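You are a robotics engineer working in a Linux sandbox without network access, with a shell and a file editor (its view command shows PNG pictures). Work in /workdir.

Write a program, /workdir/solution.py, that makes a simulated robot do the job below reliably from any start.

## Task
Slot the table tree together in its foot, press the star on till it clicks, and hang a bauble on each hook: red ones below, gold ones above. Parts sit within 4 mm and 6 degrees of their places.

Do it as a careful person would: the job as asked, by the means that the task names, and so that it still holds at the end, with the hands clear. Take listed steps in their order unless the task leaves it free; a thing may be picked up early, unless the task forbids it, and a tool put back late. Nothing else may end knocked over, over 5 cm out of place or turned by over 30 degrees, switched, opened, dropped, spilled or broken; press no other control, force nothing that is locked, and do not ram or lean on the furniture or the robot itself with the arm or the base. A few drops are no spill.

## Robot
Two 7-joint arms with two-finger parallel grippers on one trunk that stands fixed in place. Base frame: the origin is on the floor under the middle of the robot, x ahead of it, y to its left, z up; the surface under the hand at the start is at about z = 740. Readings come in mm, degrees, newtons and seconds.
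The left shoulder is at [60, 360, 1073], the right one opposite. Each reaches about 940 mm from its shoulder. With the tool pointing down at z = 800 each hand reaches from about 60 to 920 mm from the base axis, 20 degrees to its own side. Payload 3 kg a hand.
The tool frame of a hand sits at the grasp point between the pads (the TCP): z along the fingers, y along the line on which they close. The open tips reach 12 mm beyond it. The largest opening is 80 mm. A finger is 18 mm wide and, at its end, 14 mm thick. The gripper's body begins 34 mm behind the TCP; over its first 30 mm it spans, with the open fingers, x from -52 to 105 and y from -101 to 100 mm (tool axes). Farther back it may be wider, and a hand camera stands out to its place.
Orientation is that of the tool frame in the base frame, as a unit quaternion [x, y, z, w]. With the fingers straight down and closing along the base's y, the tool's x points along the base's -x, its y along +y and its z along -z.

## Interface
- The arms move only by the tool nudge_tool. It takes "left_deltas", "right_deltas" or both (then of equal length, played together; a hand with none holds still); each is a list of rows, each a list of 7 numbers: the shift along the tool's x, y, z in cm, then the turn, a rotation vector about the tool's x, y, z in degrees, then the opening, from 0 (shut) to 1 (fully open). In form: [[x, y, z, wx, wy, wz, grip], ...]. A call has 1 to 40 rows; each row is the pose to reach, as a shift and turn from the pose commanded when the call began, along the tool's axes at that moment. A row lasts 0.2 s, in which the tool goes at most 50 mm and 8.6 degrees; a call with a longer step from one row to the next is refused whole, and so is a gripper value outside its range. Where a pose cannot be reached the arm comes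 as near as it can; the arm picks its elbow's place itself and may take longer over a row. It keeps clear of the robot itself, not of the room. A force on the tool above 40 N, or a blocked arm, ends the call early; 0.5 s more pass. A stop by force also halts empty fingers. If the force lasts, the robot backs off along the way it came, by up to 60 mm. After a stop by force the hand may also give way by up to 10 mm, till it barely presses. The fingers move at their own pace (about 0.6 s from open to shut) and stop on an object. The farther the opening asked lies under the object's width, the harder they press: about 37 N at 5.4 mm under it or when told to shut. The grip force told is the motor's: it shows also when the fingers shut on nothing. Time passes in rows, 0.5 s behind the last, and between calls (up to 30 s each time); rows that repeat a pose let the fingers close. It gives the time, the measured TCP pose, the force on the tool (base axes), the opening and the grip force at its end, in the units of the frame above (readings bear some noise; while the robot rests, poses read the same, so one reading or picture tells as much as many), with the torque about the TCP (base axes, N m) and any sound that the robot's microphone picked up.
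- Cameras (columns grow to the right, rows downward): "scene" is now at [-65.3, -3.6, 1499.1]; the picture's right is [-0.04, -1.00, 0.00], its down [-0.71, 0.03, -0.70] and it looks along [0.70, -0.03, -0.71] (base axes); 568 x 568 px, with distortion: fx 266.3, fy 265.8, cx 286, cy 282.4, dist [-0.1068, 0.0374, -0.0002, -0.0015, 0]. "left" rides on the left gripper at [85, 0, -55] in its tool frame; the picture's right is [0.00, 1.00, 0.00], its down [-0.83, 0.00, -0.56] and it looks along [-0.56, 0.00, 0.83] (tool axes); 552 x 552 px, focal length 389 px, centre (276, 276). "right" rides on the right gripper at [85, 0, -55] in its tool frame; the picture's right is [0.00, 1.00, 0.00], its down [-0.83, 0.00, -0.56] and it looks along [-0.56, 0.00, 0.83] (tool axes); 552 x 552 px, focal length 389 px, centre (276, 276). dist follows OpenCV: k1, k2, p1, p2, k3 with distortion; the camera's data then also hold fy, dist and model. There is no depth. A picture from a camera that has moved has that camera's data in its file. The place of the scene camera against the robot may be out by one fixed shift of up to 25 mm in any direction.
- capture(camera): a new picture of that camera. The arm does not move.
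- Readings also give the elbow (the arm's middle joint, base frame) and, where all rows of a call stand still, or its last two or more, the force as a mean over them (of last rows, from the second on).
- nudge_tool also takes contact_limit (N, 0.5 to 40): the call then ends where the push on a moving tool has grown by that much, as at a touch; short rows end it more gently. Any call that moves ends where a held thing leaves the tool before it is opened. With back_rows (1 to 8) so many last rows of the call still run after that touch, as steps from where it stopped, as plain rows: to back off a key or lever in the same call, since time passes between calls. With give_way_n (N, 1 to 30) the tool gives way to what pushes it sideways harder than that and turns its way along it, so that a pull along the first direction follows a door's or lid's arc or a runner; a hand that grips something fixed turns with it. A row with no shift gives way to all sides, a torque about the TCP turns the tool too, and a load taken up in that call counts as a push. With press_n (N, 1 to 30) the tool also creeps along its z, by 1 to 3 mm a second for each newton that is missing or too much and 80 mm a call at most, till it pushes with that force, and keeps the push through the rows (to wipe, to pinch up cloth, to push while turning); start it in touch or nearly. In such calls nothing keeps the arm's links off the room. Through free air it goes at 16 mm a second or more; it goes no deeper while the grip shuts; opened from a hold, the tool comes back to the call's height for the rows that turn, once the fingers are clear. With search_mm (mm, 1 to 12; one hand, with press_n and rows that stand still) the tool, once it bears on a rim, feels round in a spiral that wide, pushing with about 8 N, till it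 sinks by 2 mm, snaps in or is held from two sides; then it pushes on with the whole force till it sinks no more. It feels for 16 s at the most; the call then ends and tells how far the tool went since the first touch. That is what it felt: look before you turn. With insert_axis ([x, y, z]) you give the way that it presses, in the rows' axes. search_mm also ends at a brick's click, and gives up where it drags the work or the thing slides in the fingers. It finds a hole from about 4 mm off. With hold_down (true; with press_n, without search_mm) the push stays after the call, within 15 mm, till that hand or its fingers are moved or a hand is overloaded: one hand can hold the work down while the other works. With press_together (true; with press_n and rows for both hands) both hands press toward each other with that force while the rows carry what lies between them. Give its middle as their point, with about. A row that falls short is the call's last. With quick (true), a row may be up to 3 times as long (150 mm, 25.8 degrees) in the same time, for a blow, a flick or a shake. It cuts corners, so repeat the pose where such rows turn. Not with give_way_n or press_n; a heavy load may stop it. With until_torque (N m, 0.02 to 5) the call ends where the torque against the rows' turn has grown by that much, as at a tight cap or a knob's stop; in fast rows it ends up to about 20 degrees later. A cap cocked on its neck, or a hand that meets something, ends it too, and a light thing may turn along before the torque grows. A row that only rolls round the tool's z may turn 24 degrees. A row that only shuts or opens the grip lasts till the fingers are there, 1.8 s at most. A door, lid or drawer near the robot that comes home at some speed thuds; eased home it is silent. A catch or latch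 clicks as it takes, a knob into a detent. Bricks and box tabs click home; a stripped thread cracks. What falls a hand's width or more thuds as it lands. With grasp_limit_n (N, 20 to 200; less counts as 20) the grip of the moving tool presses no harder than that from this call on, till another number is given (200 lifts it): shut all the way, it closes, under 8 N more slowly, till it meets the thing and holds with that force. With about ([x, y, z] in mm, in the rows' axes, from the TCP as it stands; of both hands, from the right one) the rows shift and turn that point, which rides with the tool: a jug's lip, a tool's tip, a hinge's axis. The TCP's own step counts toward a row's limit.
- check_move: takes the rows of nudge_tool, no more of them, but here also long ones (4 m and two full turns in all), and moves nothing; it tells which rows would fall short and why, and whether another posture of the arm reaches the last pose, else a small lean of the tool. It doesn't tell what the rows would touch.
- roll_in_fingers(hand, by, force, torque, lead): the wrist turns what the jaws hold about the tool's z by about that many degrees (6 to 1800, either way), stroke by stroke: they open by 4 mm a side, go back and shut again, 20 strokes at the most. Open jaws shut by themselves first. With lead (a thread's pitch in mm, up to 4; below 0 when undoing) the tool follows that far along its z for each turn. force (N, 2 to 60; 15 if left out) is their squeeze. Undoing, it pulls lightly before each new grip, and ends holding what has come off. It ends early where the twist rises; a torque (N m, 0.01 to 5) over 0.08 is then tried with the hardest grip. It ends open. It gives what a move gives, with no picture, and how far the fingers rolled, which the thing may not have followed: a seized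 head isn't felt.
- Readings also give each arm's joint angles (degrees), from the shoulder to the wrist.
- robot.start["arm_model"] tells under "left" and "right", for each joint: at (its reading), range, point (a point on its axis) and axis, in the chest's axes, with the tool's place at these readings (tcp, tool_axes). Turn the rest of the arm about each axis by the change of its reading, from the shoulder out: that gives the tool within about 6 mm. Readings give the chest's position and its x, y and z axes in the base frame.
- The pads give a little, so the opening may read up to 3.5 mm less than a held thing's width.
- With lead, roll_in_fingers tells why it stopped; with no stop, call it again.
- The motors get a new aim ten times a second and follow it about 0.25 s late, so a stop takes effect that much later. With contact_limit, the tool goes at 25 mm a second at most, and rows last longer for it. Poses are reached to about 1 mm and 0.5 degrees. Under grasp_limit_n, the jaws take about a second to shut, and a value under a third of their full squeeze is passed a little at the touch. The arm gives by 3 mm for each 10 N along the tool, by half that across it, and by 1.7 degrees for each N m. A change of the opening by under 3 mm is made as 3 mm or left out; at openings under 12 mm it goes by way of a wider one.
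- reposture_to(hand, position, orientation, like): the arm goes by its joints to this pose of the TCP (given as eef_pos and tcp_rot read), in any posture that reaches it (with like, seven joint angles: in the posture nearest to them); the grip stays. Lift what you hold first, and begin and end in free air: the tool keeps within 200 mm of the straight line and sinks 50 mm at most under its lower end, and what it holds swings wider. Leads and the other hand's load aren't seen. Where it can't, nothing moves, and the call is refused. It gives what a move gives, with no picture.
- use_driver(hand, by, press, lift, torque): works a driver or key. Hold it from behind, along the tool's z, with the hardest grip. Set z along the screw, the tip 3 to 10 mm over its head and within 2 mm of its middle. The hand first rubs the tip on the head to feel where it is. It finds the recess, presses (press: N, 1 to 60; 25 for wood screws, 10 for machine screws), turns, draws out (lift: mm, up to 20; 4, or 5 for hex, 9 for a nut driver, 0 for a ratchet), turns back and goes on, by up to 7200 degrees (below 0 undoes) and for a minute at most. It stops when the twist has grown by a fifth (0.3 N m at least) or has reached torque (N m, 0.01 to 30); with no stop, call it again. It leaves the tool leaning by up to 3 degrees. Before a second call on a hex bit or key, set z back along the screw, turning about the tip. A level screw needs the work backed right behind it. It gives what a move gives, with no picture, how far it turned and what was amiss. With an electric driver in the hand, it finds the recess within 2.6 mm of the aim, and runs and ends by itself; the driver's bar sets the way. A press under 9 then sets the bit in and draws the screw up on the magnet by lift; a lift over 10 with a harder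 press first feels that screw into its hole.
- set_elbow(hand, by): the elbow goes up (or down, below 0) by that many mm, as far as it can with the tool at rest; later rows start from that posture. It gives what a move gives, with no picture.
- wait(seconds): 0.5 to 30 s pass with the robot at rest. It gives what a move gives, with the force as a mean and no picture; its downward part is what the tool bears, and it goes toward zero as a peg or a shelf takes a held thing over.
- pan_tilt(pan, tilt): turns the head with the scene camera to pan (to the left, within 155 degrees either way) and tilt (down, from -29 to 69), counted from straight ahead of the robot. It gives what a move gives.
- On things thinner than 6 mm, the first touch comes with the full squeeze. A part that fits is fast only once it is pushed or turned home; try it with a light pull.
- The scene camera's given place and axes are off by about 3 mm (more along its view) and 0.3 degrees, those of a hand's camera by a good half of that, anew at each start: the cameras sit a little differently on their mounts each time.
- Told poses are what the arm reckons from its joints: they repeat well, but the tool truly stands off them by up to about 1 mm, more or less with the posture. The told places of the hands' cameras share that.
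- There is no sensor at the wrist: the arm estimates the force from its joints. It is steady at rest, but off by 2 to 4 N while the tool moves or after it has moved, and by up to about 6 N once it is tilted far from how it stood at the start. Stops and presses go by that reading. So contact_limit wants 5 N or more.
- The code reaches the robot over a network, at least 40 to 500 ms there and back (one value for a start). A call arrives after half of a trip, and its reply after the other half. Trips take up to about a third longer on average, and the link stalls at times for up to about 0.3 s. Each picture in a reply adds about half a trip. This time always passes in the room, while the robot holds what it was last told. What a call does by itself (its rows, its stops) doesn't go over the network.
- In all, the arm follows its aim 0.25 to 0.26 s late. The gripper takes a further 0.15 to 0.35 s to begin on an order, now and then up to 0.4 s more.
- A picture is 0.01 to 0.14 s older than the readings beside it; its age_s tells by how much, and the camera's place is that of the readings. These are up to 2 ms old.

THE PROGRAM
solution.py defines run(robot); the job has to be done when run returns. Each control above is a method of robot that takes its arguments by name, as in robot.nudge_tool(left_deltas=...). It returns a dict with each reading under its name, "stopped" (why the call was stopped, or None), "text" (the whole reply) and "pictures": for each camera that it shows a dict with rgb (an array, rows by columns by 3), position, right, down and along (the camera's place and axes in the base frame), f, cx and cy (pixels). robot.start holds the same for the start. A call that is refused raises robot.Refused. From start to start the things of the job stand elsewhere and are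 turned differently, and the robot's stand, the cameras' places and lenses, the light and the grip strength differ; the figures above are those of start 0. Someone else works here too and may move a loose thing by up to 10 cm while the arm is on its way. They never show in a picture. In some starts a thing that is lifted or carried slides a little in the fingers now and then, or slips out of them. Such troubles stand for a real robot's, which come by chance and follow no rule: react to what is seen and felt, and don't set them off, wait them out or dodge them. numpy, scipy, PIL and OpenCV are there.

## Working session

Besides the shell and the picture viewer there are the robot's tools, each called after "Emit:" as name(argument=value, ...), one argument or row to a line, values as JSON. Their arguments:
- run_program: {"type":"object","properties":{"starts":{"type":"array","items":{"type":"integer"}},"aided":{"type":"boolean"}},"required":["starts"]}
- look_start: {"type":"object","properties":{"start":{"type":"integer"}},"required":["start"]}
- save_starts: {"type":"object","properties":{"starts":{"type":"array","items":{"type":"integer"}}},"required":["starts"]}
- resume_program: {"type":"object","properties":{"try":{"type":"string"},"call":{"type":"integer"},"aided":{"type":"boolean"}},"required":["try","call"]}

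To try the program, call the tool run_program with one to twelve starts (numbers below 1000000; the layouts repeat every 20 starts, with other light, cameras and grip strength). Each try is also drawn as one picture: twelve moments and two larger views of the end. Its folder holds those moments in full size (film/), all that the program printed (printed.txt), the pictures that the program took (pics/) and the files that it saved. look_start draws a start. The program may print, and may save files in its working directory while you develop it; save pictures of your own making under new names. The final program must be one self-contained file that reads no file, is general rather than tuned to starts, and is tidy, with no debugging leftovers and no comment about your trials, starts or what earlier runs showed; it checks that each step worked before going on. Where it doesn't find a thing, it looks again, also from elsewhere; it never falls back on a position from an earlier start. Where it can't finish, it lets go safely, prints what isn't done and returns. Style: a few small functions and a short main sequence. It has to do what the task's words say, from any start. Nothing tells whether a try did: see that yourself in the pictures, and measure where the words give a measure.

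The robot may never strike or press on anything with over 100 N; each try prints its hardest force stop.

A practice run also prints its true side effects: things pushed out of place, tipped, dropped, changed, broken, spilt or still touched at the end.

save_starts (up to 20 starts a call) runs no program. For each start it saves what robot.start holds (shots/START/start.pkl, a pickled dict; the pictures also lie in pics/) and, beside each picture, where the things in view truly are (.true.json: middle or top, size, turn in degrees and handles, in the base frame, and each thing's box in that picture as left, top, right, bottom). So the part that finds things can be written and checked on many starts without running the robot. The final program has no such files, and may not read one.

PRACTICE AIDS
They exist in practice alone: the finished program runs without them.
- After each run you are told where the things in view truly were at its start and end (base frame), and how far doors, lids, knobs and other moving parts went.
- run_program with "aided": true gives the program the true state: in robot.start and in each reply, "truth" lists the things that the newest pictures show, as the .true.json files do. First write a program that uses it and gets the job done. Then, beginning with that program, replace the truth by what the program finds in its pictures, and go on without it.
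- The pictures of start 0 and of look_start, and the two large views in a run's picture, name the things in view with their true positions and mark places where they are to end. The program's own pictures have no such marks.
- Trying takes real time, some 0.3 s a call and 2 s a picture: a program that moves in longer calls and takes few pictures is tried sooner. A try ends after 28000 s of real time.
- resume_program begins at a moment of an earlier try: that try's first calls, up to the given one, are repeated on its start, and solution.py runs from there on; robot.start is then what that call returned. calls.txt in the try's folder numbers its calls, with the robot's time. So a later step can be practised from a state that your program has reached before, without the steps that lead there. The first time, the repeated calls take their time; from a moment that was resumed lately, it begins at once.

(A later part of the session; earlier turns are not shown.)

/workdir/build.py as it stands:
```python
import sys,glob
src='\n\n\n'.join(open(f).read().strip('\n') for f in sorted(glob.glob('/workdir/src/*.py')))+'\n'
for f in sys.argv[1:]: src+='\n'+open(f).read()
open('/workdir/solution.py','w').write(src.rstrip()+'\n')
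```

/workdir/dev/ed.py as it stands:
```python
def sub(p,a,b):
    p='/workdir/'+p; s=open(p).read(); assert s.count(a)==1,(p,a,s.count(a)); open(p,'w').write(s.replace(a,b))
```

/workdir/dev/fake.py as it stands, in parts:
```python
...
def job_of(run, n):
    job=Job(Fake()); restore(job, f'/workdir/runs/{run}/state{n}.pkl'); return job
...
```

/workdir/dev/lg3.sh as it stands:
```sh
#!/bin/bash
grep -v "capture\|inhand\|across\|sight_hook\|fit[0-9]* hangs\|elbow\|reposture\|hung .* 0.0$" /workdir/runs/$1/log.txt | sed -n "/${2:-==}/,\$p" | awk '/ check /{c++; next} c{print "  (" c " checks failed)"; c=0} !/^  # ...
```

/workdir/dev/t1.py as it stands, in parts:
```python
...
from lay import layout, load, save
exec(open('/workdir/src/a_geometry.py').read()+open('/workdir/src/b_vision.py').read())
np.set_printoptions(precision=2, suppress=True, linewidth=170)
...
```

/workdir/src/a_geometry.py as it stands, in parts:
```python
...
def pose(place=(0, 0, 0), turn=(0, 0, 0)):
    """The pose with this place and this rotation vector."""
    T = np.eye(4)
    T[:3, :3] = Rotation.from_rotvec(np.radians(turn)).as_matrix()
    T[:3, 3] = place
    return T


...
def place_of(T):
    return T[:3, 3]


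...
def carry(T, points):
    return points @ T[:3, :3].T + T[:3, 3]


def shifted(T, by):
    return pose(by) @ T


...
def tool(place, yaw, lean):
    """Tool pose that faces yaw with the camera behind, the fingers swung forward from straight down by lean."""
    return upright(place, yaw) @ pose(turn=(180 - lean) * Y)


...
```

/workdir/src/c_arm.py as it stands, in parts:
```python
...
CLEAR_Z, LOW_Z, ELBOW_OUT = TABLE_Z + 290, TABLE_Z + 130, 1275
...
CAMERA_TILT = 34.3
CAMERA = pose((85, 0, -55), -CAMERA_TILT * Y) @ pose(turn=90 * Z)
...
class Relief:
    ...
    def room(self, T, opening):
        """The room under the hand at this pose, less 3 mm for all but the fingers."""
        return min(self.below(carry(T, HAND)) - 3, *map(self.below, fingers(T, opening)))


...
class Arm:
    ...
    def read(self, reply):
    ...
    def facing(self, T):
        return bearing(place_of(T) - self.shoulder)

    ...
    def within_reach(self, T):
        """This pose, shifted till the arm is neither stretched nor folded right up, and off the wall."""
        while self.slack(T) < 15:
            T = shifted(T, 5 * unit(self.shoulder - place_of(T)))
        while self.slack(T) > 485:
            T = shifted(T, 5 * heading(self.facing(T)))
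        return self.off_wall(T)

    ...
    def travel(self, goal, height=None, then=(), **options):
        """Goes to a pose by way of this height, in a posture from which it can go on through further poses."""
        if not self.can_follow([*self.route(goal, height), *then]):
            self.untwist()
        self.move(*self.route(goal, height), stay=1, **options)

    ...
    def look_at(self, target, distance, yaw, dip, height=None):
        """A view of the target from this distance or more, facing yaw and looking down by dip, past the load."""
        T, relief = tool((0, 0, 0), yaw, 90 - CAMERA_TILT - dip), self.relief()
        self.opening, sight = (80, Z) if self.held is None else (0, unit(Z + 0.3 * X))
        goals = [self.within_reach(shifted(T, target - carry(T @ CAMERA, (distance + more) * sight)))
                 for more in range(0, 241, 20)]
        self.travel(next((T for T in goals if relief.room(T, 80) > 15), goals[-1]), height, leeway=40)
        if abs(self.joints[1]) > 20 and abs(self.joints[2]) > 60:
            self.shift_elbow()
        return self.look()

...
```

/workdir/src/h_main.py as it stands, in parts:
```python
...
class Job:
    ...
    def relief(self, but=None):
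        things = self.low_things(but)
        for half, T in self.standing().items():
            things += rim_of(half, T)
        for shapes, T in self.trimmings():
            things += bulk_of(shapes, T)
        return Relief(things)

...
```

```bash
cd /workdir && cat src/g_baubles.py src/h_main.py
```

```text
# ---------------------------------------------------------------- hanging the baubles

RING_GRASP = tool(BALL_DROP * Z, 0, 40) @ pose(-6 * Z)
OVER_TIP, RELEASE = 6.5, (0, 0.5, 2)
EASED = (1 - np.cos(np.linspace(0, np.pi, 40))) / 2
BALL_LEANS = range(-40, 21, 10)
SIDES = {'far': (FOUR, 180), 'left': (TWO, 0), 'near': (FOUR, 0)}
HOOKS = list(itertools.product(SIDES, NOTCH))


def side_pose(tree, side):
    """The frame of the half that bears this side's hooks, with x toward them."""
    half, turn = SIDES[side]
    return tree[half] @ pose(turn=turn * Z)


def on_hook(side, colour, out=0, up=0):
    """The pose of a bauble that hangs in its notch, or so far out from there and above."""
    return side @ pose(NOTCH[colour] + (out, 0, up + 0.4 - RING_HOLE - BALL_DROP), 180 * Z)


def loose_baubles(job, colour):
    """The baubles on the board or near it, and if none of them has this colour, those where one turns up."""
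    def spot(view):
        return next((T for kind, T in spot_baubles([view], job.trimmings()) if kind == colour), None)

    baubles = spot_baubles(two_views(job.right, place_of(job.board), 320), job.trimmings())
    if colour not in dict(baubles):
        baubles.append((colour, seek(job.right, spot, [], colour + ' bauble')[0]))
    return baubles


def move_tree(job, angle, by=0 * X):
    """Takes the tree by the star, sets it upright, slides it by so much and turns it as far as the wrist allows.

    Where the turning hand needs the room, the tree also slides off the wall.
    """
    arm, leaning, base = job.right, job.tree[TWO] @ job.star, place_of(job.tree[FOUR])
    star = upright(place_of(leaning), yaw_of(leaning))
    way = (base + by - place_of(star)) * (1, 1, 0)
    for stroke, lean in itertools.product((angle, angle / 2, angle / 4), (0, 15, 30)):
        grasps = [tool(38 * Z, flip, lean) for flip in (0, 180)]
        grasp = min(grasps, key=lambda grasp: abs(wrap(arm.roll(star @ grasp) + stroke / 2)))
        arc = [shifted(star, share * way) @ pose(turn=share * stroke * Z) @ grasp for share in EASED]
        backs = np.minimum.accumulate([0] + [arm.wall_gap(T) - 1 for T in arc[1:]])
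        arc = [shifted(T, back * WALL) for T, back in zip(arc, backs)]
        if arm.can_reach(*arc):
            arm.take(leaning, STAR_MODEL, inverse(leaning) @ arc[0], 32, 8, then=arc)
            start = arm.pose
            try:
                arm.move(*arc[1:], turn=8.5)
            finally:
                turn = bearing(arm.pose[:3, 1]) - bearing(start[:3, 1])
                job.tree = job.after_move(turn, (place_of(arm.pose) - base) * (1, 1, 0)).tree
                arm.let_go(32)
            job.tree = find_tree(arm, job.tree)
            return
    raise Trouble('the star is out of reach')


def tree_moves(job):
    """Turns and slides that leave the tree near its place, within reach and clear of other things: the least first."""
    now, others = place_of(job.tree[FOUR]), Relief(job.low_things()[1:])
    places = [place_of(job.foot) + far * heading(way) for far in (20, 38) for way in range(0, 360, 45)]
    places = [p for p in places if others.below(p + 1.8 * DISC) > 0
              and job.right.slack(tool(p + (TREE_TOP + 38) * Z, job.right.facing(pose(p)), 0)) > 20]
    return [(angle, p - now) for p in [now, *places] for angle in (0, 15, -15, 30, -30, 45, -45, 60, -60)]


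def bring_round(job, side):
    """Turns the tree till the hand gets at this side's hooks, past wall and loose baubles. Tells how many times."""
    def room(T):
        hands = [on_hook(T, colour, out) @ RING_GRASP for colour in NOTCH for out in (0, 20, 40)]
        return min(min(relief.room(H, 32), job.right.wall_gap(H), job.right.slack(H) - 10) for H in hands)

    ahead, relief = job.right.facing(job.tree[FOUR]) + 180, Relief(job.low_things())
    for turns in range(4):
        now = side_pose(job.tree, side)
        if abs(wrap(yaw_of(now) - ahead)) < 45 and room(now) > 3:
            return turns
        liked = job.foot_yaw if side == 'near' else ahead
        ways = [ahead + turn for turn in range(-40, 41, 5)]
        way = min(ways, key=lambda way: (-min(room(upright(place_of(now), way)), 12), abs(wrap(way - liked))))
        move_tree(job, wrap(way - yaw_of(now) - 60) + 60)
    raise Trouble('the tree does not come round')


def ring_toward_hand(job, bauble):
    """The bauble's pose with the side of its ring toward the hand that the hand gets at, if there is one."""
    T = bauble @ pose(turn=180 * round(wrap(30 - yaw_of(bauble)) / 180) * Z)
    sides = [T, T @ pose(turn=180 * Z)] if tilt_of(T) > 15 else [T]
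    return next((T for T in sides if job.right.fits(job.relief(bauble), T @ RING_GRASP, 34)), None)


def ball_grip(centre, yaw, lean):
    return tool(centre, yaw, lean) @ pose(-6 * Z)


def ball_grasps(bauble, board):
    """Grasps round a bauble's ball, each with its lean, and an opening that lets the fingers past the ring."""
    for yaw, lean, aside in itertools.product(yaw_of(board) + np.arange(0, 360, 15), BALL_LEANS, (0, 4, -4)):
        grasp = inverse(bauble) @ ball_grip(place_of(bauble) + aside * heading(yaw), yaw, lean)
        x, y, z = carry(inverse(grasp) @ RING_PLACE, RING.bulk).T
        jut = np.max(np.abs(y) * (np.abs(x) < 13) * (z < 14))
        yield grasp, lean, np.clip(2 * jut + 18, 2 * BALL_RADIUS + 16, 80)


def stand_bauble(job, colour, bauble):
    """Sets a bauble in a free seat, as nearly upright as the hand can, or first moves the tree out of its way."""
    def ways_in(relief):
        return sum(job.right.fits(relief, bauble @ grasp, opening) for grasp, _, opening in grasps)

    def bother(arm, grasp, lean, opening, end):
        tilt, off_centre = tilt_of(ball_grip(0 * Z, 0, end) @ inverse(grasp)), np.linalg.norm(carry(grasp, 6 * Z))
        twist = abs(wrap(bearing((bauble @ grasp)[:3, 1]) - arm.facing(bauble) - 90 + 10 * arm.sign))
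        return tilt + np.hypot(lean, end) / 5 + 10 * (opening + off_centre) + max(twist - 100, 0)

    def plans(arm):
        moves = [(*way_in, end) for way_in in grasps for end in BALL_LEANS]
        for grasp, _, opening, end in sorted(moves, key=lambda move: bother(arm, *move)):
            turns = (ball_grip(0 * Z, way, end) @ inverse(grasp) for way in range(0, 360, 30))
            yield grasp, opening, (shifted(T, seat - place_of(T)) for T in turns for seat in seats)

    grasps, relief = list(ball_grasps(bauble, job.board)), job.relief(bauble)
    if not ways_in(relief):
        move = max(tree_moves(job), key=lambda move: min(ways_in(job.after_move(*move).relief(bauble)), 6))
        if move[0] or move[1].any():
            return move_tree(job, *move)
    seats = carry(job.board, np.vstack(list(SEATS.values())) + (SEAT_HEIGHT + 2) * Z)
    seats = [seat for seat in seats if relief.below(seat + DISC / 2) > 0]
    stand_up(job, relief, bauble, bauble_model(colour), 2 * BALL_RADIUS, plans)


def take_bauble(job, side, colour):
    """Brings this side of the tree round, and lifts the bauble of this colour that the hand gets at best."""
    def bother(bauble):
        free, standing = ring_toward_hand(job, bauble) is not None, tilt_of(bauble) < 15
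        return not free, standing != free, place_of(bauble) @ heading(30)

    arm = job.right
    for _ in range(8):
        job.loose = loose_baubles(job, colour)
        chosen = min((T for kind, T in job.loose if kind == colour), key=bother)
        job.loose = [(kind, T) for kind, T in job.loose if T is not chosen]
        if ring_toward_hand(job, chosen) is not None:
            bring_round(job, side)
        height = LOW_Z if apart(chosen, job.board)[0] < 100 else None
        seen = spot_baubles(two_views(arm, carry(chosen, 8 * Z), 180, height), job.trimmings())
        seen = sorted((T for kind, T in seen if kind == colour), key=lambda T: apart(T, chosen))
        require(seen and apart(seen[0], chosen)[0] < 50, 'the bauble is no longer where it was seen')
        bauble = ring_toward_hand(job, seen[0])
        if bauble is None:
            stand_bauble(job, colour, seen[0])
        elif not bring_round(job, side):
            arm.take(bauble, bauble_model(colour), RING_GRASP, 34, 20, height)
            return arm.lift()
    raise Trouble('the bauble does not stay standing')


def note_ring(arm):
    """Sees, against the tree, how far the held bauble's ring has slid and rolled in the fingers. Gives the view."""
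    view, centred = arm.look(at_load=True), pose(-BALL_DROP * Z)
    require(arm.held is not None, 'the bauble has left the hand')
    ring = arm.pose @ arm.held @ inverse(centred)
    seen, share, _ = fit([view], RING_ON_GREEN, ring, (1, 2, 3, 10, 10, 0), 5)
    require(share > 0.25, 'the bauble does not show in the hand')
    view.hide_thing(RING_ON_GREEN[1:], seen)
    slip = inverse(ring) @ seen
    arm.held = arm.held @ inverse(centred) @ pose(place_of(slip), turn_of(slip) * X) @ centred
    return view


def bring_to_hook(job, side, colour):
    """Brings the held bauble's ring before the tip of its hook, if the tree still stands where it did."""
    def grip(out, up):
        return on_hook(side_pose(job.tree, side), colour, out, up) @ inverse(arm.held)

    arm = job.right
    out, _, up = NOTCH['gold'] + (55, 0, 15) - NOTCH[colour]
    if arm.may_swing_at_wall(grip(out, up)):
        arm.untwist()
    require(arm.held is not None, 'the bauble has left the hand')
    arm.travel(grip(out, up), LOW_Z, then=[grip(18, OVER_TIP), grip(0, OVER_TIP), grip(0, 0), grip(70, 30)])
    along, across = (FOUR, TWO) if SIDES[side][0] is FOUR else (TWO, FOUR)
    half, share, _ = fit([note_ring(arm)], model(across), job.tree[across], (2, 2, 2, 0, 0, 0), 5,
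                         [(along, job.tree[along])], FOOT_Z + 18)
    require(share > 0.3 and apart(half, job.tree[across])[0] < 3.5, 'the tree has moved')
    arm.move(grip(18, OVER_TIP), step=10)


def seat_bauble(job, side, colour):
    """Passes the ring over the hook's tip and lets it go in the notch, right in the middle, or it would hang askew."""
    def grip(frame, up):
        require(arm.held is not None, 'the bauble has left the hand')
        return on_hook(frame, colour, 0, up) @ inverse(arm.held)

    arm, frame, notch = job.right, side_pose(job.tree, side), pose(NOTCH[colour])
    try:
        arm.move(grip(frame, OVER_TIP), step=4, stay=1)
        seen = fit([note_ring(arm)], NOTCH_MODEL, frame @ notch, (0, 2, 0, 0, 0, 0), 3)[0]
        goal = grip(seen @ pose(RELEASE) @ inverse(notch), 0)
        for _ in range(10):
            arm.move(goal, step=2, stay=1)
            if abs((inverse(goal) @ arm.pose)[1, 3]) < 0.25:
                break
    finally:
        arm.let_go(32, away=70 * frame[:3, 0] + 30 * Z)


def off_notch(views, tree, side, colour):
    """How far from its place a ball of this colour shows under its hook on this side, or None if none does."""
    place = on_hook(side_pose(tree, side), colour)
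    seen, share, _ = fit(views, model(BALLS[colour]), place, (2, 3, 2, 0, 0, 0), 6, tree.items())
    return place_of(inverse(place) @ seen) if share > 0.22 and apart(seen, place)[0] < 10 else None


def hang_bauble(job, side, colour):
    """Works till a bauble of this colour is seen to hang straight in the notch of its hook on this side."""
    arm = job.right
    job.put_back()
    for askew in (2, 2, 2, 2.5, 4):
        job.tree = find_tree(arm, job.tree)
        off = off_notch(arm.views, job.tree, side, colour)
        if off is None:
            take_bauble(job, side, colour)
            bring_to_hook(job, side, colour)
            seat_bauble(job, side, colour)
        elif np.all(np.abs(off) < (3, askew, 1.6)):
            return job.hung.append((side, colour))
        elif not bring_round(job, side):
            bauble = on_hook(side_pose(job.tree, side), colour, -off[0], off[2])
            arm.take(bauble, bauble_model(colour), RING_GRASP, 34, 20, entry=-30 * bauble[:3, 0] + 10 * Z)
            arm.push(shifted(arm.pose, (OVER_TIP - off[2]) * Z), step=2)
            seat_bauble(job, side, colour)
    raise Trouble('the bauble does not hang straight on its hook')


def right_tree(job):
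    """Sets the tree upright if it leans in its slots, and turns it back if its foot is far from how it stood."""
    job.put_back()
    job.tree = find_tree(job.right, job.tree)
    for _ in range(3):
        back = wrap(job.foot_yaw - yaw_of(job.tree[FOUR]))
        if max(map(tilt_of, job.tree.values())) < 1.2 and abs(back) < 18:
            return
        move_tree(job, back)
    raise Trouble('the tree does not stand as it should')


def check_baubles(job):
    """Looks from the other side which hooks bear their baubles."""
    clear_hands(job)
    yaw = yaw_of(side_pose(job.tree, 'left')) + 180
    views = [job.left.look_at(carry(job.tree[FOUR], 80 * Z), 320, yaw + aside, 30) for aside in (-15, 15)]
    job.left.park()
    job.hung = [hook for hook in HOOKS if any(off_notch([view], job.tree, *hook) is not None for view in views)]


# ---------------------------------------------------------------- the job

TRIES = 8


class Job:
    """The two arms and what is known of the things on the table."""

    def __init__(self, robot):
        self.robot, self.left, self.right = robot, Arm(robot, 'left', self.relief), Arm(robot, 'right', self.relief)
        self.foot = self.foot_yaw = self.rack = self.rack_home = self.board = self.star = None
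        self.near, self.tree, self.lifted, self.loose, self.hung = {}, {}, [], [], []
        self.upset = False

    def arms_in_turn(self):
        """The right arm and then the left one, each with the other out of its way."""
        for arm, other in ((self.right, self.left), (self.left, self.right)):
            other.park()
            yield arm

    def put_back(self):
        """Empties both hands and leaves the table to the right one."""
        self.left.put_back()
        self.left.park()
        self.right.put_back()

    def open_spot(self):
        return place_of(self.foot) + 165 * heading(148)

    def standing(self):
        """Poses of the halves in the foot, or before that of the one that waits in the rack."""
        return self.tree or ({} if self.rack is None else {TWO: self.rack @ IN_RACK[TWO]})

    def bare(self):
        return [hook for hook in HOOKS if hook not in self.hung]

    def trimmings(self):
        """The baubles and the star that are on the tree, each as its model and its pose."""
        baubles = [(bauble_model(colour), on_hook(side_pose(self.tree, side), colour)) for side, colour in self.hung]
        return baubles + ([] if self.star is None else [(STAR_MODEL, self.tree[TWO] @ self.star)])

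    def low_things(self, but=None):
        """Sets of points round the foot, the rack, the board and the loose baubles but the one at this pose."""
        blocks = [(self.tree.get(FOUR, self.foot), FOOT_BLOCK), (self.rack, RACK_BLOCK),
                  (self.board, BOARD_BLOCK), (self.board, BOARD_PEG)]
        things = [carry(upright(place_of(T), yaw_of(T)), block) for T, block in blocks if T is not None]
        return things + [points for colour, T in self.loose if but is None or apart(T, but)[0] > 20
                         for points in bulk_of(bauble_model(colour), T)]

    def relief(self, but=None):
        things = self.low_things(but)
        for half, T in self.standing().items():
            things += rim_of(half, T)
        for shapes, T in self.trimmings():
            things += bulk_of(shapes, T)
        return Relief(things)

    def after_move(self, angle, by):
        """The job as it stands once the tree has turned by this angle and slid by so much."""
        later = copy.copy(self)
        later.tree = {half: shifted(turned(T, angle, place_of(self.tree[FOUR])), by) for half, T in self.tree.items()}
        return later

    def set_foot(self, foot):
        """Takes the slot for the four-hook half that lies most nearly along the wall, with x toward the robot."""
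        self.foot_yaw = 225 + wrap(yaw_of(foot) - 225, 90)
        self.foot = upright(place_of(foot), self.foot_yaw)


def survey(job):
    """Sees roughly where things are, and calibrates both hand cameras on the foot."""
    clear_hands(job)
    picture = job.robot.capture(camera='scene')['pictures']['scene']
    foot, _ = spot_foot(View(picture))
    scene = View(picture, gains=1 if foot is None else white_balance([View(picture)], foot))
    greens = sorted(blobs(scene, 'green', RACK_Z + 105), key=lambda blob: -blob[1])
    reds = [p for p, area in blobs(scene, 'red', BALL_Z) if area < 1500 and p @ WALL < WALL_LIMIT[1][0]]
    job.near = {'foot': [] if foot is None else [place_of(foot)], 'rack': [p - 105 * Z for p, _ in greens[:1]],
                'board': [np.median(reds, axis=0)] if reds else []}
    job.near['foot'] = [place_of(find_foot(job.right, job.near['foot']))]
    job.board, job.loose = find_board(job.right, job.near['board'])
    job.right.park()
    job.set_foot(find_foot(job.left, job.near['foot']))


def draw_back(job):
    """Takes both hands out of the work after a step has gone wrong."""
    reply = job.robot.wait(seconds=1)
    busy = [arm for arm in (job.left, job.right) if not arm.parked()]
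    for arm in sorted(busy, key=lambda arm: arm.held is not None):
        arm.read(reply)
        if arm.held is None:
            arm.jaws(max(arm.opening, 34))
            if arm.push(arm.pose @ pose(-30 * Z), step=15):
                arm.push(shifted(arm.pose, -30 * WALL), step=15)
        arm.park()
    for arm in busy:
        arm.untwist()
        arm.park()


def succeeds(job, step, *details):
    """Carries out a step, afresh each time that it goes wrong. Tells whether it worked."""
    for _ in range(TRIES):
        try:
            if job.upset:
                draw_back(job)
            step(job, *details)
            job.upset = False
            return True
        except (Trouble, job.robot.Refused) as trouble:
            job.upset = True
            print(f'{step.__name__}: {trouble}')
    return False


def decorate(job):
    """Hangs a bauble on each hook and looks the tree over, in further rounds while any hook is still bare."""
    for _ in range(3):
        if job.bare():
            for hook in job.bare():
                succeeds(job, hang_bauble, *hook)
            succeeds(job, right_tree)
            succeeds(job, check_baubles)


def clear_hands(job):
    job.put_back()
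    job.right.park()


def run(robot):
    job = Job(robot)
    steps = [('find the foot', survey), ('stand the four-hook half in the foot', slot_half, FOUR),
             ('slot the two-hook half in', slot_half, TWO), ('press the star on', press_star)]
    while steps and succeeds(job, *steps[0][1:]):
        steps.pop(0)
    if not steps:
        decorate(job)
    succeeds(job, clear_hands)
    left = [step[0] for step in steps] + [f'hang a {colour} bauble on the {side} side' for side, colour in job.bare()]
    print(f'Not done: {", ".join(left)}.' if left else 'The tree is done.')
```

```bash
cd /workdir && dev/lg3.sh 100_start208 "== press_star" 200 | head -60; cat dev/lg4.sh; ls runs/100_start208 runs/100_start208/film | head -40
```

```text
== press_star [] call 187 t 337.6
 TRUE 
 tree 0.95 [712 -29 746. ] -129.0
 fit12 interlock green n=2 share=0.96 [712 -29 745] yaw -128 tilt [-0 -0. ]
 fit13 find_star gold n=2 share=0.73 [ 468 -139 756] yaw -133 tilt [-0 -0]
 fit14 take gold n=1 share=0.68 [ 467 -139 756] yaw 46 tilt [0 0]
 #205 GRIP right w=8 t=364 p=[469, -139, 792]
DROP: press_star call 208 from [713. -29 991]
 #210 GRIP right w=0 t=374 p=[712, -29, 1058]
press_star: the held thing left the tool
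 tree 0.94 [713 -29 745] -128.8
 fit15 interlock green n=2 share=0.97 [712 -29 745] yaw -128 tilt [-0. 0.]
 fit16 find_star gold n=2 share=0.00 [ 469 -138 756. ] yaw -133 tilt [0. 0.]
 fit17 find_star gold n=2 share=0.03 [711 -25 948] yaw -13 tilt [-0. -0.]
 r[341. -99. 765.]y47t4 r[422. -13. 767.]y-135t9 r[425. -97. 767.]y-132t8 g[467. -53. 765.]y51t9 g[ 385. -140. 765.]y25t123 g[382. -56. 765.]y-131t7
 g[466. -53. 766.]y-78t136 g[992. 73. 766.]y-125t64
 
 spot_anyhow 0.82 [1046 91 750] yaw -77 tilt [91 0. ]
 
 
 spot_anyhow 0.84 [1048. 91 748] yaw -76 tilt [94 0. ]
 r[ 340. -100. 766.]y46t5 r[425. -97. 767.]y-131t7 r[422. -13. 767.]y-134t9 g[466. -54. 766.]y48t10 g[ 384. -141. 766.]y-136t9 g[381. -56. 767.]y47t7 g[958. 77. 774.]y28t76
press_star: the hands have no room to pick it up
 tree 0.95 [713 -29 745] -128.8
 fit18 interlock green n=2 share=0.98 [712 -29 745] yaw -128 tilt [-0. 0.]
 fit19 find_star gold n=2 share=0.00 [ 469 -138 756. ] yaw -133 tilt [0. 0.]
 fit20 find_star gold n=2 share=0.02 [706 -29. 948] yaw -13 tilt [ 0 -0. ]
 r[422. -13. 767.]y-136t9 r[341. -99. 765.]y-133t5 r[425. -97. 767.]y46t8 g[ 385. -140. 765.]y-152t123 g[466. -53. 766.]y51t9 g[382. -55. 765.]y45t8
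 g[466. -53. 766.]y-10t23 g[992. 73. 766.]y-52t85
 
 spot_anyhow 0.85 [1049 91 749. ] yaw -77 tilt [92 0]
 #296 t=523 r 16 p=[780, -29, 945] w=80 stopped in row 16 (right hand): the force on the tool passed its limit at 56 N (the readings are from after the stop); 
press_star: stopped in row 16 (right hand): the force on the tool passed its limit at 56 N (the readings are from after the stop); 
 tree 0.95 [713 -29 745] -128.8
 fit21 interlock green n=2 share=0.96 [712 -29 745] yaw -128 tilt [-0. 0.]
 fit22 find_star gold n=2 share=0.00 [ 469 -138 756. ] yaw -133 tilt [0. 0.]
 fit23 find_star gold n=2 share=0.02 [712 -29 948] yaw -11 tilt [-0. -0.]
 r[ 340. -100. 766.]y47t5 r[422. -13. 767.]y-135t9 r[425. -98. 766.]y-133t8 g[382. -56. 766.]y-133t9 g[ 385. -140. 765.]y-147t123 g[466. -54. 766.]y42t89
 g[467. -53. 766.]y58t51 g[993. 73. 767.]y-83t121
 
 spot_anyhow 0.78 [1010 87 781] yaw -77 tilt [87 -0. ]
 #340 t=592 r 16 p=[779, -29, 946] w=80 stopped in row 16 (right hand): the force on the tool passed its limit at 54 N (the readings are from after the stop); 
press_star: stopped in row 16 (right hand): the force on the tool passed its limit at 54 N (the readings are from after the stop); 
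 tree 0.94 [713 -29 745] -128.8
 fit24 interlock green n=2 share=0.96 [712 -29 745] yaw -128 tilt [-0. -0.]
 fit25 find_star gold n=2 share=0.00 [ 469 -138 756. ] yaw -133 tilt [0. 0.]
 fit26 find_star gold n=2 share=0.02 [705 -29 948] yaw -13 tilt [ 0 -0]
 r[341. -99. 765.]y-133t5 r[422. -13. 767.]y-136t9 r[425. -97. 767.]y46t8 g[382. -55. 765.]y-134t7 g[467. -53. 765.]y50t9 g[ 385. -140. 764.]y-150t124
 g[467. -53. 766.]y11t55 g[992. 73. 767.]y-85t119
 
 spot_anyhow 0.84 [1045 90 751] yaw -77 tilt [91 0. ]
 
 
 spot_anyhow 0.84 [1047 91 749] yaw -76 tilt [94 0. ]
 r[ 340. -100. 766.]y-133t4 r[425. -98. 766.]y-132t7 r[422. -13. 766.]y45t9 g[ 384. -141. 766.]y-135t8 g[381. -57. 766.]y-133t7 g[466. -54. 766.]y49t9 g[956. 76. 774.]y-14t78
press_star: the hands have no room to pick it up
 tree 0.95 [713 -29 745] -128.8
 fit27 interlock green n=2 share=0.97 [712 -29 745] yaw -128 tilt [-0. 0.]
 fit28 find_star gold n=2 share=0.00 [ 469 -138 756. ] yaw -133 tilt [0. 0.]
 fit29 find_star gold n=2 share=0.03 [713. -25 949. ] yaw -13 tilt [0. 0.]
#!/bin/bash
sed -n "/${2:-==}/,\$p" /workdir/runs/$1/log.txt | grep -v "capture\|fit[0-9]\|GRIP" | sed 's/F=[^]]*]//; s/hand would fall short: row [0-9, ]*//; s/(1 is at the shoulder)//; s/another posture.*/+/; s/the commanded pose.*//; s/hardest press of base.*//; s/\.[0-9]\([] ,]\)/\1/g; s/  */ /g' | cut -c1-170 | head -${3:-60}
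runs/100_start208:
calls.txt
film
film.png
fit16.jpg
fit17.jpg
fit19.jpg
fit20.jpg
fit22.jpg
fit23.jpg
fit25.jpg
fit26.jpg
fit28.jpg
fit29.jpg
fit31.jpg
fit32.jpg
fit34.jpg
fit35.jpg
log.txt
pics
printed.txt
solution.py
state0.pkl
state187.pkl
state40.pkl
state538.pkl
state86.pkl

runs/100_start208/film:
00_0s.png
01_33s.png
02_74s.png
03_119s.png
04_168s.png
05_248s.png
06_312s.png
07_430s.png
08_593s.png
09_737s.png
10_865s.png
```

```bash
cd /workdir && cat dev/log.py dev/sab.py dev/plan4.py dev/m.py dev/main.py dev/res.sh
```

```text
np.set_printoptions(precision=1, suppress=True, linewidth=200)
def show(T):
    return f'{place_of(T)} yaw {yaw_of(T):.1f} tilt {turn_of(inverse(upright((0,0,0),yaw_of(T)))@T)[:2]}'
class Spy:
    def __init__(s, robot):
        s.r, s.start, s.Refused, s.n, s.truth, s.verbose = robot, robot.start, robot.Refused, 0, {}, True
        s.note(robot.start)
    def note(s, r):
        s.t = r.get('time_s', getattr(s, '__dict__').get('t', 0))
        for t in r.get('truth') or []: s.truth[t['name']] = t
        s.last_truth = r.get('truth') or s.__dict__.get('last_truth', [])
    def __getattr__(s, name):
        f = getattr(s.r, name)
        def call(**kw):
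            r = f(**kw); s.n += 1; s.note(r)
            if name == 'nudge_tool':
                d = 'left' if 'left_deltas' in kw else 'right'
                w = r[d + '_gripper_width']; o = s.__dict__.setdefault('grip', {})
                if kw[d + '_deltas'][-1][6] == 0 and d not in o: o[d] = (r['time_s'], r[d + '_eef_pos']); print(f'  #{s.n} GRIP {d} w={w} t={r["time_s"]} p={r[d + "_eef_pos"]}')
                if kw[d + '_deltas'][-1][6] > 0: o.pop(d, 0)
            if name == 'nudge_tool':
                d = 'left' if 'left_deltas' in kw else 'right'
                o = {k: v for k, v in kw.items() if 'deltas' not in k}
                extra = [l for l in r['text'].split('\n') if not l.startswith(('left', 'right', 'time_s', 'chest', 'head', 'stops so far'))]
                if s.verbose or o or r['stopped'] or 'heard' in r['text']:
                    print(f"  #{s.n} t={r['time_s']} {d[0]} {len(kw[d+'_deltas'])} {o or ''} p={r[d+'_eef_pos']} F={r[d+'_force']} w={r[d+'_gripper_width']} q={[round(q) for q in r[d+'_joint angles']]} {' | '.join(extra)[:330]}")
            elif name == 'check_move' and 'every row is in reach' not in r['text']:
                print(f'  #{s.n} check', r['text'][:200].replace('\n', ' '))
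            elif name == 'reposture_to': print(f'  #{s.n} reposture', kw['hand'], r['time_s'], r[kw['hand'] + '_joint angles'], r['stopped'])
            elif name == 'set_elbow': print(f'  #{s.n} elbow', kw['hand'], r['time_s'], [round(q) for q in r[kw['hand'] + '_joint angles']], r['stopped'])
            elif name == 'capture' and s.verbose: print(f'  #{s.n} capture', kw)
            return r
        return call
_init = View.__init__
def _keep(self, picture, *a, **k):
    _init(self, picture, *a, **k); self.rgb = np.asarray(picture['rgb'])
View.__init__ = _keep
def overlay(views, shapes, T, covers, floor, name):
    out = []
    for v in views:
        pts, nrm, edge = trace(v, shapes, T, 0.5, covers, floor)
        allp = np.concatenate([v.project(carry(T @ l, list(sh.edges(carry(inverse(T @ l), place_of(v.pose))))[0])).reshape(-1, 2) for sh, l in shapes] + [v.project(place_of(T))[None]])
        lo, hi = np.maximum(allp.min(0) - 25, 0).astype(int), np.minimum(allp.max(0) + 25, 551).astype(int)
        if min(hi - lo) < 5: continue
        k = min(6, 480 / max(hi - lo)); im = v.rgb.copy(); im[v.blind > 0] //= 2
        im = cv2.resize(np.ascontiguousarray(im[lo[1]:hi[1], lo[0]:hi[0], ::-1]), None, fx=k, fy=k, interpolation=cv2.INTER_CUBIC)
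        px = v.project(carry(T, pts))
        for p, m in zip(px, np.sum(px * nrm, 1) - edge):
            cv2.circle(im, tuple(int(c) for c in ((p - lo + 0.5) * k - 0.5).round()), 1, (255, 255, 0) if abs(m) < 1.2 else (255, 0, 255), -1)
        pad = np.zeros((484, im.shape[1] + 4, 3), np.uint8); pad[:im.shape[0], :im.shape[1]] = im[:484]; out.append(pad)
    if out: cv2.imwrite(name + '.jpg', np.hstack(out), [1, 88])
_fit, _count, _quiet, _shares = fit, [0], [0], []
def fit(views, shapes, guess, spread, reach, covers=(), floor=TABLE_Z, **kw):
    T, share, mount = _fit(views, shapes, guess, spread, reach, covers, floor, **kw)
    if _quiet[0]: return T, share, mount
    _count[0] += 1
    import sys
    print(f'  fit{_count[0]} {sys._getframe(1).f_code.co_name} {shapes[0][0].colour} n={len(views)} share={share:.2f} {show(T)}' + (f' mount {place_of(mount)} {turn_of(mount).round(2).tolist()}' if kw else ''))
    if share < 0.6: overlay(views, shapes, T, covers, floor, f'fit{_count[0]}')
    return T, share, mount
def lit(T): return f'pose({place_of(T).round(2).tolist()}, {turn_of(T).round(3).tolist()})'
def _hush(f, tell):
    def g(*a, **k):
        _quiet[0] += 1
        try: r = f(*a, **k)
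        finally: _quiet[0] -= 1
        print('  ' + f.__name__, tell(r)); return r
    return g
fit_halves = _hush(fit_halves, lambda r: f'{r[1]:.2f} ' + ' '.join(('four ' if h is FOUR else 'two ') + show(T) for h, T in r[0].items()))
spot_baubles = _hush(spot_baubles, lambda r: ' '.join(f'{c[0]}{place_of(T).round()}y{yaw_of(T):.0f}t{tilt_of(T):.0f}' for c, T in r))
_note = note_slip
def note_slip(arm, half, view):
    before, _quiet[0] = arm.held, _quiet[0] + 1
    try: _note(arm, half, view)
    finally: _quiet[0] -= 1
    fit([view], model(half), arm.pose @ arm.held, (3, 3, 3, 0, 0, 0), 4)
    D = arm.held @ inverse(before); print('  slip', arm.side, place_of(D), turn_of(D))
spot_anyhow = _hush(spot_anyhow, lambda r: f'{r[1]:.2f} {show(r[0])}')
_off = off_notch
def off_notch(views, tree, side, colour):
    r = _off(views, tree, side, colour); print('  OFF', side, colour, len(views), r); return r
def hung_truth(job):
    rows = [t for t in job.robot.last_truth if t['name'] == 'hanging bauble' and t['centre'][2] > 785]
    four = [t for t in job.robot.last_truth if t['name'].startswith('four')]
    return four and ' '.join(f"[z{t['centre'][2]:.0f} r{np.hypot(*np.subtract(t['centre'], four[0]['centre'])[:2]):.0f} y{wrap(t['yaw'] - four[0]['yaw'], 90):.0f} t{t['tilt']}]" for t in rows)
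import os, sys
_rng = np.random.default_rng(int.from_bytes(os.urandom(4), 'little'))
SAB = dict(SAB_PLAN(_rng))   # (taker, n) -> (push number, fraction)
_push, _take, _st = Arm.push, Arm.take, {'n': {}, 'k': 0, 'plan': None}
def take(self, thing, shapes, grasp, opening, width, *a, **k):
    _take(self, thing, shapes, grasp, opening, width, *a, **k)
    who = sys._getframe(1).f_code.co_name
    if who == 'take_half': who = NAMES[shapes[0][0]]
    _st['n'][who] = _st['n'].get(who, 0) + 1
    _st['k'], _st['plan'] = 0, SAB.get((who, _st['n'][who]))
def push(self, *ways, **kw):
    if self.held is not None and self.opening == 0 and _st['plan'] and apart(self.pose, ways[-1])[0] > 10:
        _st['k'] += 1
        if _st['k'] == _st['plan'][0]:
            poses = between(self.pose, ways, kw.get('step', 40), kw.get('turn', 8))[:36]; frac = _st['plan'][1]; _st['plan'] = None
            n = int(len(poses) * frac); poses = (poses + [poses[-1]] * 4)[:n + 4]
            rows = self.rows(poses)
            for row in rows[self.side + '_deltas'][n:]: row[6] = (self.width + 9) / 80
            T = poses[min(n + 2, len(poses) - 1)] @ self.held
            self.read(self.robot.nudge_tool(**rows))
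            print(f'DROP: {self.robot.step} call {self.robot.n} from {place_of(T)}')
            self.held = None; self.opening = self.width
            _push(self, shifted(self.pose, 30 * Z), stay=2); self.jaws(0)
            return 'the held thing left the tool'
    return _push(self, *ways, **kw)
Arm.push, Arm.take = push, take
def SAB_PLAN(r):
    yield (r.choice(['four', 'two']), 1), (r.choice([1, 2, 2, 3, 3]), r.uniform(0.1, 1))
    yield ('take_star', 1), (r.choice([1, 1, 2, 2]), r.uniform(0.1, 1))
def decorate(job): pass
exec(open('/workdir/dev/v19.py').read().replace("if __name__=='__main__'","if 0"))
import sys
def mont(items,out,k=1):
    ims=[]
    for run,n in items:
        p=pics_of(run); im=cv2.imread(p[n]); cv2.putText(im,f'{run[-3:]} #{n}',(5,20),0,0.6,(255,255,255),2); ims.append(im)
    while len(ims)%3: ims.append(np.zeros_like(ims[0]))
    cv2.imwrite(out,cv2.resize(np.vstack([np.hstack(ims[i:i+3]) for i in range(0,len(ims),3)]),None,fx=k,fy=k))
if __name__=='__main__':
    run=sys.argv[1]; caps=sorted(pics_of(run))
    mont([(run,min(caps,key=lambda c:abs(c-int(a)))) for a in sys.argv[2:]],'/tmp/m.png',0.85)
_run, _succeeds = run, succeeds
import builtins, time, pickle
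_log = open('log.txt', 'w')
NAMES = {FOUR: 'four', TWO: 'two'}
def print(*a):
    builtins.print(*a, file=_log, flush=True)
    t = ' '.join(map(str, a))
    if t.split(':')[0] in ('survey', 'slot_half', 'press_star', 'hang_bauble', 'clear_hands', 'check_baubles', 'right_tree', 'Not done', 'DROP') or t.startswith('The tree'): builtins.print(t[:110])
def save(job):
    d = {k: v for k, v in job.__dict__.items() if k not in ('robot', 'left', 'right')}
    for k in ('tree', 'racked'):
        if k in d: d[k] = {NAMES[h]: T for h, T in d[k].items()}
    d['lifted'] = [NAMES[h] for h in d['lifted']]
    d['gains'] = (job.left.gains, job.right.gains)
    d['mounts'] = (job.left.mount, job.right.mount)
    pickle.dump(d, open(f'state{job.robot.n}.pkl', 'wb'))
def restore(job, path):
    d = pickle.load(open(path, 'rb'))
    job.left.mount, job.right.mount = d.pop('mounts')
    job.left.gains, job.right.gains = d.pop('gains', (1, 1))
    for k in ('tree', 'racked'):
        if d.get(k) is not None: d[k] = {FOUR if h in ('four', True) else TWO: T for h, T in d[k].items()}
    d['lifted'] = [FOUR if h == 'four' else TWO for h in d.get('lifted', [])]
    job.__dict__.update({k: v for k, v in d.items() if v is not None})
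    for arm in (job.left, job.right): arm.opening = 80 if arm.width > 60 else 34
def succeeds(job, step, *d):
    print(f'== {step.__name__} {[NAMES.get(x, x) for x in d]} call {job.robot.n} t {job.robot.t}')
    print('  TRUE', hung_truth(job))
    save(job); job.robot.step = step.__name__
    return _succeeds(job, step, *d)
def run(robot):
    robot = Spy(robot); robot.verbose = True
    _run(robot)
#!/bin/bash
# res.sh RUN N 'steps python list' [extra files]
cat > /tmp/res.py <<EOT
def _run(robot):
    job = Job(robot); restore(job, '/workdir/runs/$1/state$2.pkl')
    for step in $3:
        if not succeeds(job, *step): builtins.print("FAILED", step[0].__name__); break
    succeeds(job, clear_hands)
EOT
cd /workdir; python build.py dev/log.py dev/main.py /tmp/res.py "${@:4}"
```

```bash
cd /workdir && grep -n "^  #2\(0[5-9]\|1[0-4]\|9[0-9]\) " runs/100_start208/log.txt | cut -c1-330; tail -5 runs/100_start208/printed.txt; python dev/m.py 100_start208 235 240 244 290 293 294
```

```text
207:  #205 GRIP right w=8.1 t=364.8 p=[469.0, -139.2, 792.9]
208:  #205 t=364.8 r 4  p=[469.0, -139.2, 792.9] F=[0.2, 2.3, 2.1] w=8.1 q=[9, 23, 11, 151, -24, -11, -3] 
209:  #206 t=366.5 r 5  p=[468.7, -140.1, 852.4] F=[-0.3, -0.1, -0.8] w=8.1 q=[-20, 14, 39, 153, -30, -1, 1] 
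210:  #208 t=371.2 r 17  p=[712.2, -29.1, 1028.8] F=[0.3, -0.2, -1.3] w=17.0 q=[-105, -42, 122, 91, 29, 50, 27] 
212:  #209 t=372.6 r 3  p=[712.3, -29.6, 1058.4] F=[-0.1, -0.2, -1.4] w=17.0 q=[-106, -40, 121, 89, 26, 53, 28] 
213:  #210 GRIP right w=0.0 t=374.6 p=[712.3, -29.6, 1058.4]
214:  #210 t=374.6 r 4  p=[712.3, -29.6, 1058.4] F=[-0.1, 0.0, -1.4] w=0.0 q=[-106, -40, 121, 89, 26, 53, 28] 
216:  #212 t=378.5 r 4  p=[712.3, -29.6, 1058.3] F=[-0.4, 0.1, -1.4] w=34.0 q=[-106, -40, 121, 89, 26, 53, 28] 
217:  #213 t=379.9 r 3  p=[701.5, -27.0, 1087.4] F=[0.5, 0.1, -0.9] w=34.0 q=[-103, -38, 119, 89, 24, 55, 29] 
286:  #290 t=512.3 r 9  p=[658.1, 104.0, 1078.3] F=[0.2, 1.0, -1.7] w=80.0 q=[26, 44, 22, 54, -16, 83, 6] 
287:  #291 capture {'camera': 'right'}
290:  #293 t=518.9 r 11  p=[773.0, -4.5, 924.9] F=[0.1, 0.9, 0.4] w=80.0 q=[21, 57, 12, 53, -13, 68, 34] 
291:  #294 capture {'camera': 'right'}
292:  #296 t=523.5 r 16  p=[780.2, -29.4, 945.7] F=[-0.9, 0.1, -1.0] w=80.0 q=[12, 56, 22, 55, -18, 69, -22] stopped in row 16 (right hand): the force on the tool passed its limit at 56 N (the readings are from after the stop); the commanded pose is now the measured one
294:  #298 t=526.8 r 4  p=[780.0, -29.1, 945.9] F=[-1.1, 0.1, -1.7] w=80.0 q=[12, 56, 22, 55, -18, 69, -22] 
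295:  #299 t=528.0 r 2  p=[776.2, -25.1, 970.6] F=[-10.8, 5.0, -9.2] w=80.0 q=[13, 54, 23, 54, -17, 71, -22] 
press_star: the star is nowhere to be seen
solution.py:171: RuntimeWarning: invalid value encountered in arccos
  wide = np.degrees(np.arccos(self.radius / np.linalg.norm(eye[:2])))
press_star: the star is nowhere to be seen
Not done: press the star on, hang a red bauble on the far side, hang a gold bauble on the far side, hang a red
```

View /workdir/runs/100_start208/film.png

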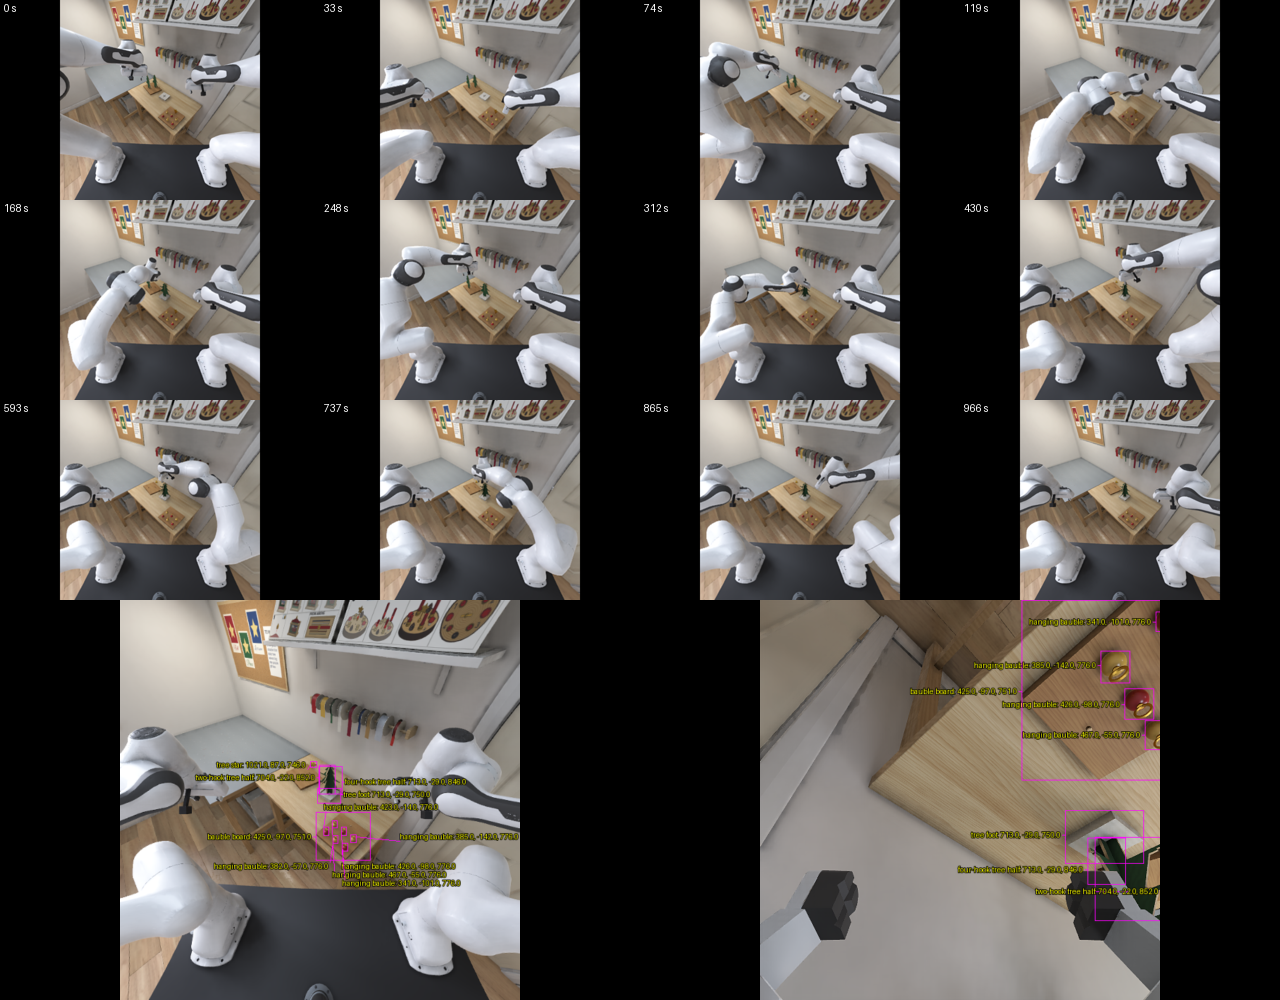

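```bash
cd /workdir && cat dev/fake.py | head -40; dev/lg3.sh 100_start210 "== press_star" 160 | head -24; dev/lg3.sh 100_start202 "== slot_half \['two" 160 | head -24
```

```text
exec(open('/workdir/dev/v1.py').read())
import builtins, os; P=builtins.print
_m=open('/workdir/dev/main.py').read()
exec(_m[_m.index('NAMES ='):_m.index('def print')]+_m[_m.index('def restore'):_m.index('def succeeds')])
class Fake:
    start=pickle.load(open('/workdir/shots/0/start.pkl','rb'))
def job_of(run, n):
    job=Job(Fake()); restore(job, f'/workdir/runs/{run}/state{n}.pkl'); return job
def views_at(run, calls, job):
    caps = [int(l.split()[0][1:]) for l in open(f'/workdir/runs/{run}/log.txt') if ' capture' in l]
    pics = sorted((f for f in glob.glob(f'/workdir/runs/{run}/pics/*.png') if not os.path.basename(f).startswith('000')), key=lambda f: int(os.path.basename(f).split('_')[0]))
    out = []
    for c in calls:
        f = pics[caps.index(c)]; arm = job.right if 'right' in f else job.left
        v = View(load(f), arm.mount, arm.gains)
        T = v.told @ inverse(CAMERA)
        for points in fingers(T, 80): v.hide((points[:, None] + 2 * CORNERS).reshape(-1, 3))
        out.append(v)
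    return out
def last_job(run):
    return job_of(run, max(int(f.split('state')[-1][:-4]) for f in glob.glob(f'/workdir/runs/{run}/state*.pkl')))
== press_star [] call 166 t 288.9
 TRUE 
 tree 0.90 [727 -24 746] -119.6
 fit12 interlock green n=2 share=0.90 [727 -24 746] yaw -119 tilt [-0. 0.]
 fit13 find_star gold n=2 share=0.66 [ 476. -153 756] yaw -143 tilt [-0 -0]
 fit14 take gold n=1 share=0.58 [ 475 -154 756] yaw 36 tilt [0 0]
 #184 GRIP right w=8 t=315 p=[476, -153, 792]
 #187 t=322 r 17 p=[728, -24, 1027] w=17 heard: thud
DROP: press_star call 187 from [727 -24 992]
 #189 GRIP right w=0 t=326 p=[728, -23, 1058]
press_star: the held thing left the tool
 tree 0.89 [727 -24 746] -119.7
 fit15 interlock green n=2 share=0.89 [727 -24 746] yaw -119 tilt [-0. 0.]
 fit16 find_star gold n=2 share=0.02 [ 480 -151 756] yaw -142 tilt [-0. -0.]
 fit17 find_star gold n=2 share=0.05 [724. -22 949] yaw -5 tilt [ 0 -0. ]
 r[356. -95. 765.]y-144t0 r[451. -22. 766.]y-144t0 r[ 441. -105. 765.]y37t1 g[404. -57. 765.]y-177t99 g[ 393. -142. 764.]y-139t2 g[488. -69. 766.]y38t1
 r[450. -22. 764.]y92t18 g[487. -70. 765.]y94t130
 spot_anyhow 0.64 [1017 102 770] yaw -72 tilt [71. 52.]
 
 
 spot_anyhow 0.43 [1008 91 747] yaw 74 tilt [14 50]
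 r[356. -95. 767.]y-144t1 r[451. -22. 766.]y-143t1 r[ 440. -106. 766.]y-142t1 g[ 392. -143. 767.]y35t1 g[980. 92. 765.]y-47t85 g[488. -69. 766.]y38t1 g[403. -58
press_star: the hands have no room to pick it up
 tree 0.91 [727 -24 746] -119.6
== slot_half ['two'] call 85 t 149.2
 TRUE 
 fit_halves 0.61 two [774 260 744] yaw 31 tilt [0 0. ]
 fit_halves 0.72 two [774 260 744] yaw -148 tilt [-0 -0. ]
 fit_halves 0.17 two [795. 273 742] yaw 31 tilt [2 0]
 fit_halves 0.21 two [795 273. 744] yaw -149 tilt [-1. -0]
 fit_halves 0.72 two [774 260 744] yaw -148 tilt [-0 -0. ]
 fit_halves 0.61 two [774 260 744] yaw 31 tilt [0 0. ]
 fit8 take green n=1 share=0.61 [774 260 744] yaw -148 tilt [-0 -0. ]
 #101 GRIP left w=5 t=173 p=[758, 250, 919]
DROP: slot_half call 102 from [774 261 769]
 #104 GRIP left w=0 t=179 p=[758, 250, 974]
 #104 t=179 l 4 p=[758, 250, 974] w=0 heard: thud, thud
slot_half: the held thing left the tool
 tree 0.90 [706 -0 746] -140.6
 tree 0.86 [706 -0 746] -140.8
 tree 0.98 [706 -0 746] -140.7
 spot_anyhow 0.15 [560 291 753] yaw -134 tilt [11 -6]
 tree 1.00 [706 -0 746] -140.4
 tree 0.00 [706 -0 746] -140.8
 spot_anyhow 0.05 [536 221 893] yaw -30 tilt [-56 -70. ]
 tree 0.82 [707 -0 746. ] -140.6
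 tree 1.00 [707 -1 744] -140.8
 spot_anyhow 0.31 [355 267 972] yaw 34 tilt [-175. -0]
```

```bash
cd /workdir && cp -r src src_bak11 && cat > /tmp/e.py <<'EOF'
exec(open('/workdir/dev/ed.py').read())
sub('src/c_arm.py', """        self.travel(next((T for T in goals if relief.room(T, 80) > 15), goals[-1]), height, leeway=40)
""", """        aloft = self.within_reach(shifted(goals[-1], max(CLEAR_Z - goals[-1][2, 3], 0) * Z))
        self.travel(next((T for T in goals if relief.room(T, 80) > 15), aloft), height, leeway=40)
""")
sub('src/a_geometry.py', "np.arccos(self.radius / np.linalg.norm(eye[:2]))", "np.arccos(self.radius / max(np.linalg.norm(eye[:2]), self.radius))")
EOF
python /tmp/e.py && cat > /tmp/t.py <<'EOF'
exec(open('/workdir/dev/fake.py').read())
job=job_of('100_start208',187); arm=job.right; relief=job.relief()
for target in ([1010,87,781],[1021,87,760]):
  target=np.array(target,float)
  for aside in (-28,28):
    T=tool((0,0,0),arm.facing(pose(target))+aside,90-CAMERA_TILT-52)
    goals=[arm.within_reach(shifted(T,target-carry(T@CAMERA,(201+m)*Z))) for m in range(0,241,20)]
    P(aside,[round(float(relief.room(G,80))) for G in goals], place_of(goals[-1]).round())
EOF
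python build.py && python /tmp/t.py
```

```text
-28 [25, 38, 56, 73, 85, 92, 97, 93, 107, 91, 94, 94, 120] [ 720.   32. 1078.]
28 [1, 31, 37, 23, 60, 71, 71, 84, 97, 105, 118, 132, 148] [ 715.  -36. 1078.]
-28 [-2, 20, 37, 57, 71, 80, 85, 90, 97, 103, 88, 88, 90] [ 726.   31. 1060.]
28 [7, 13, 26, 34, 43, 43, 55, 67, 79, 90, 101, 114, 130] [ 718.  -35. 1060.]
```

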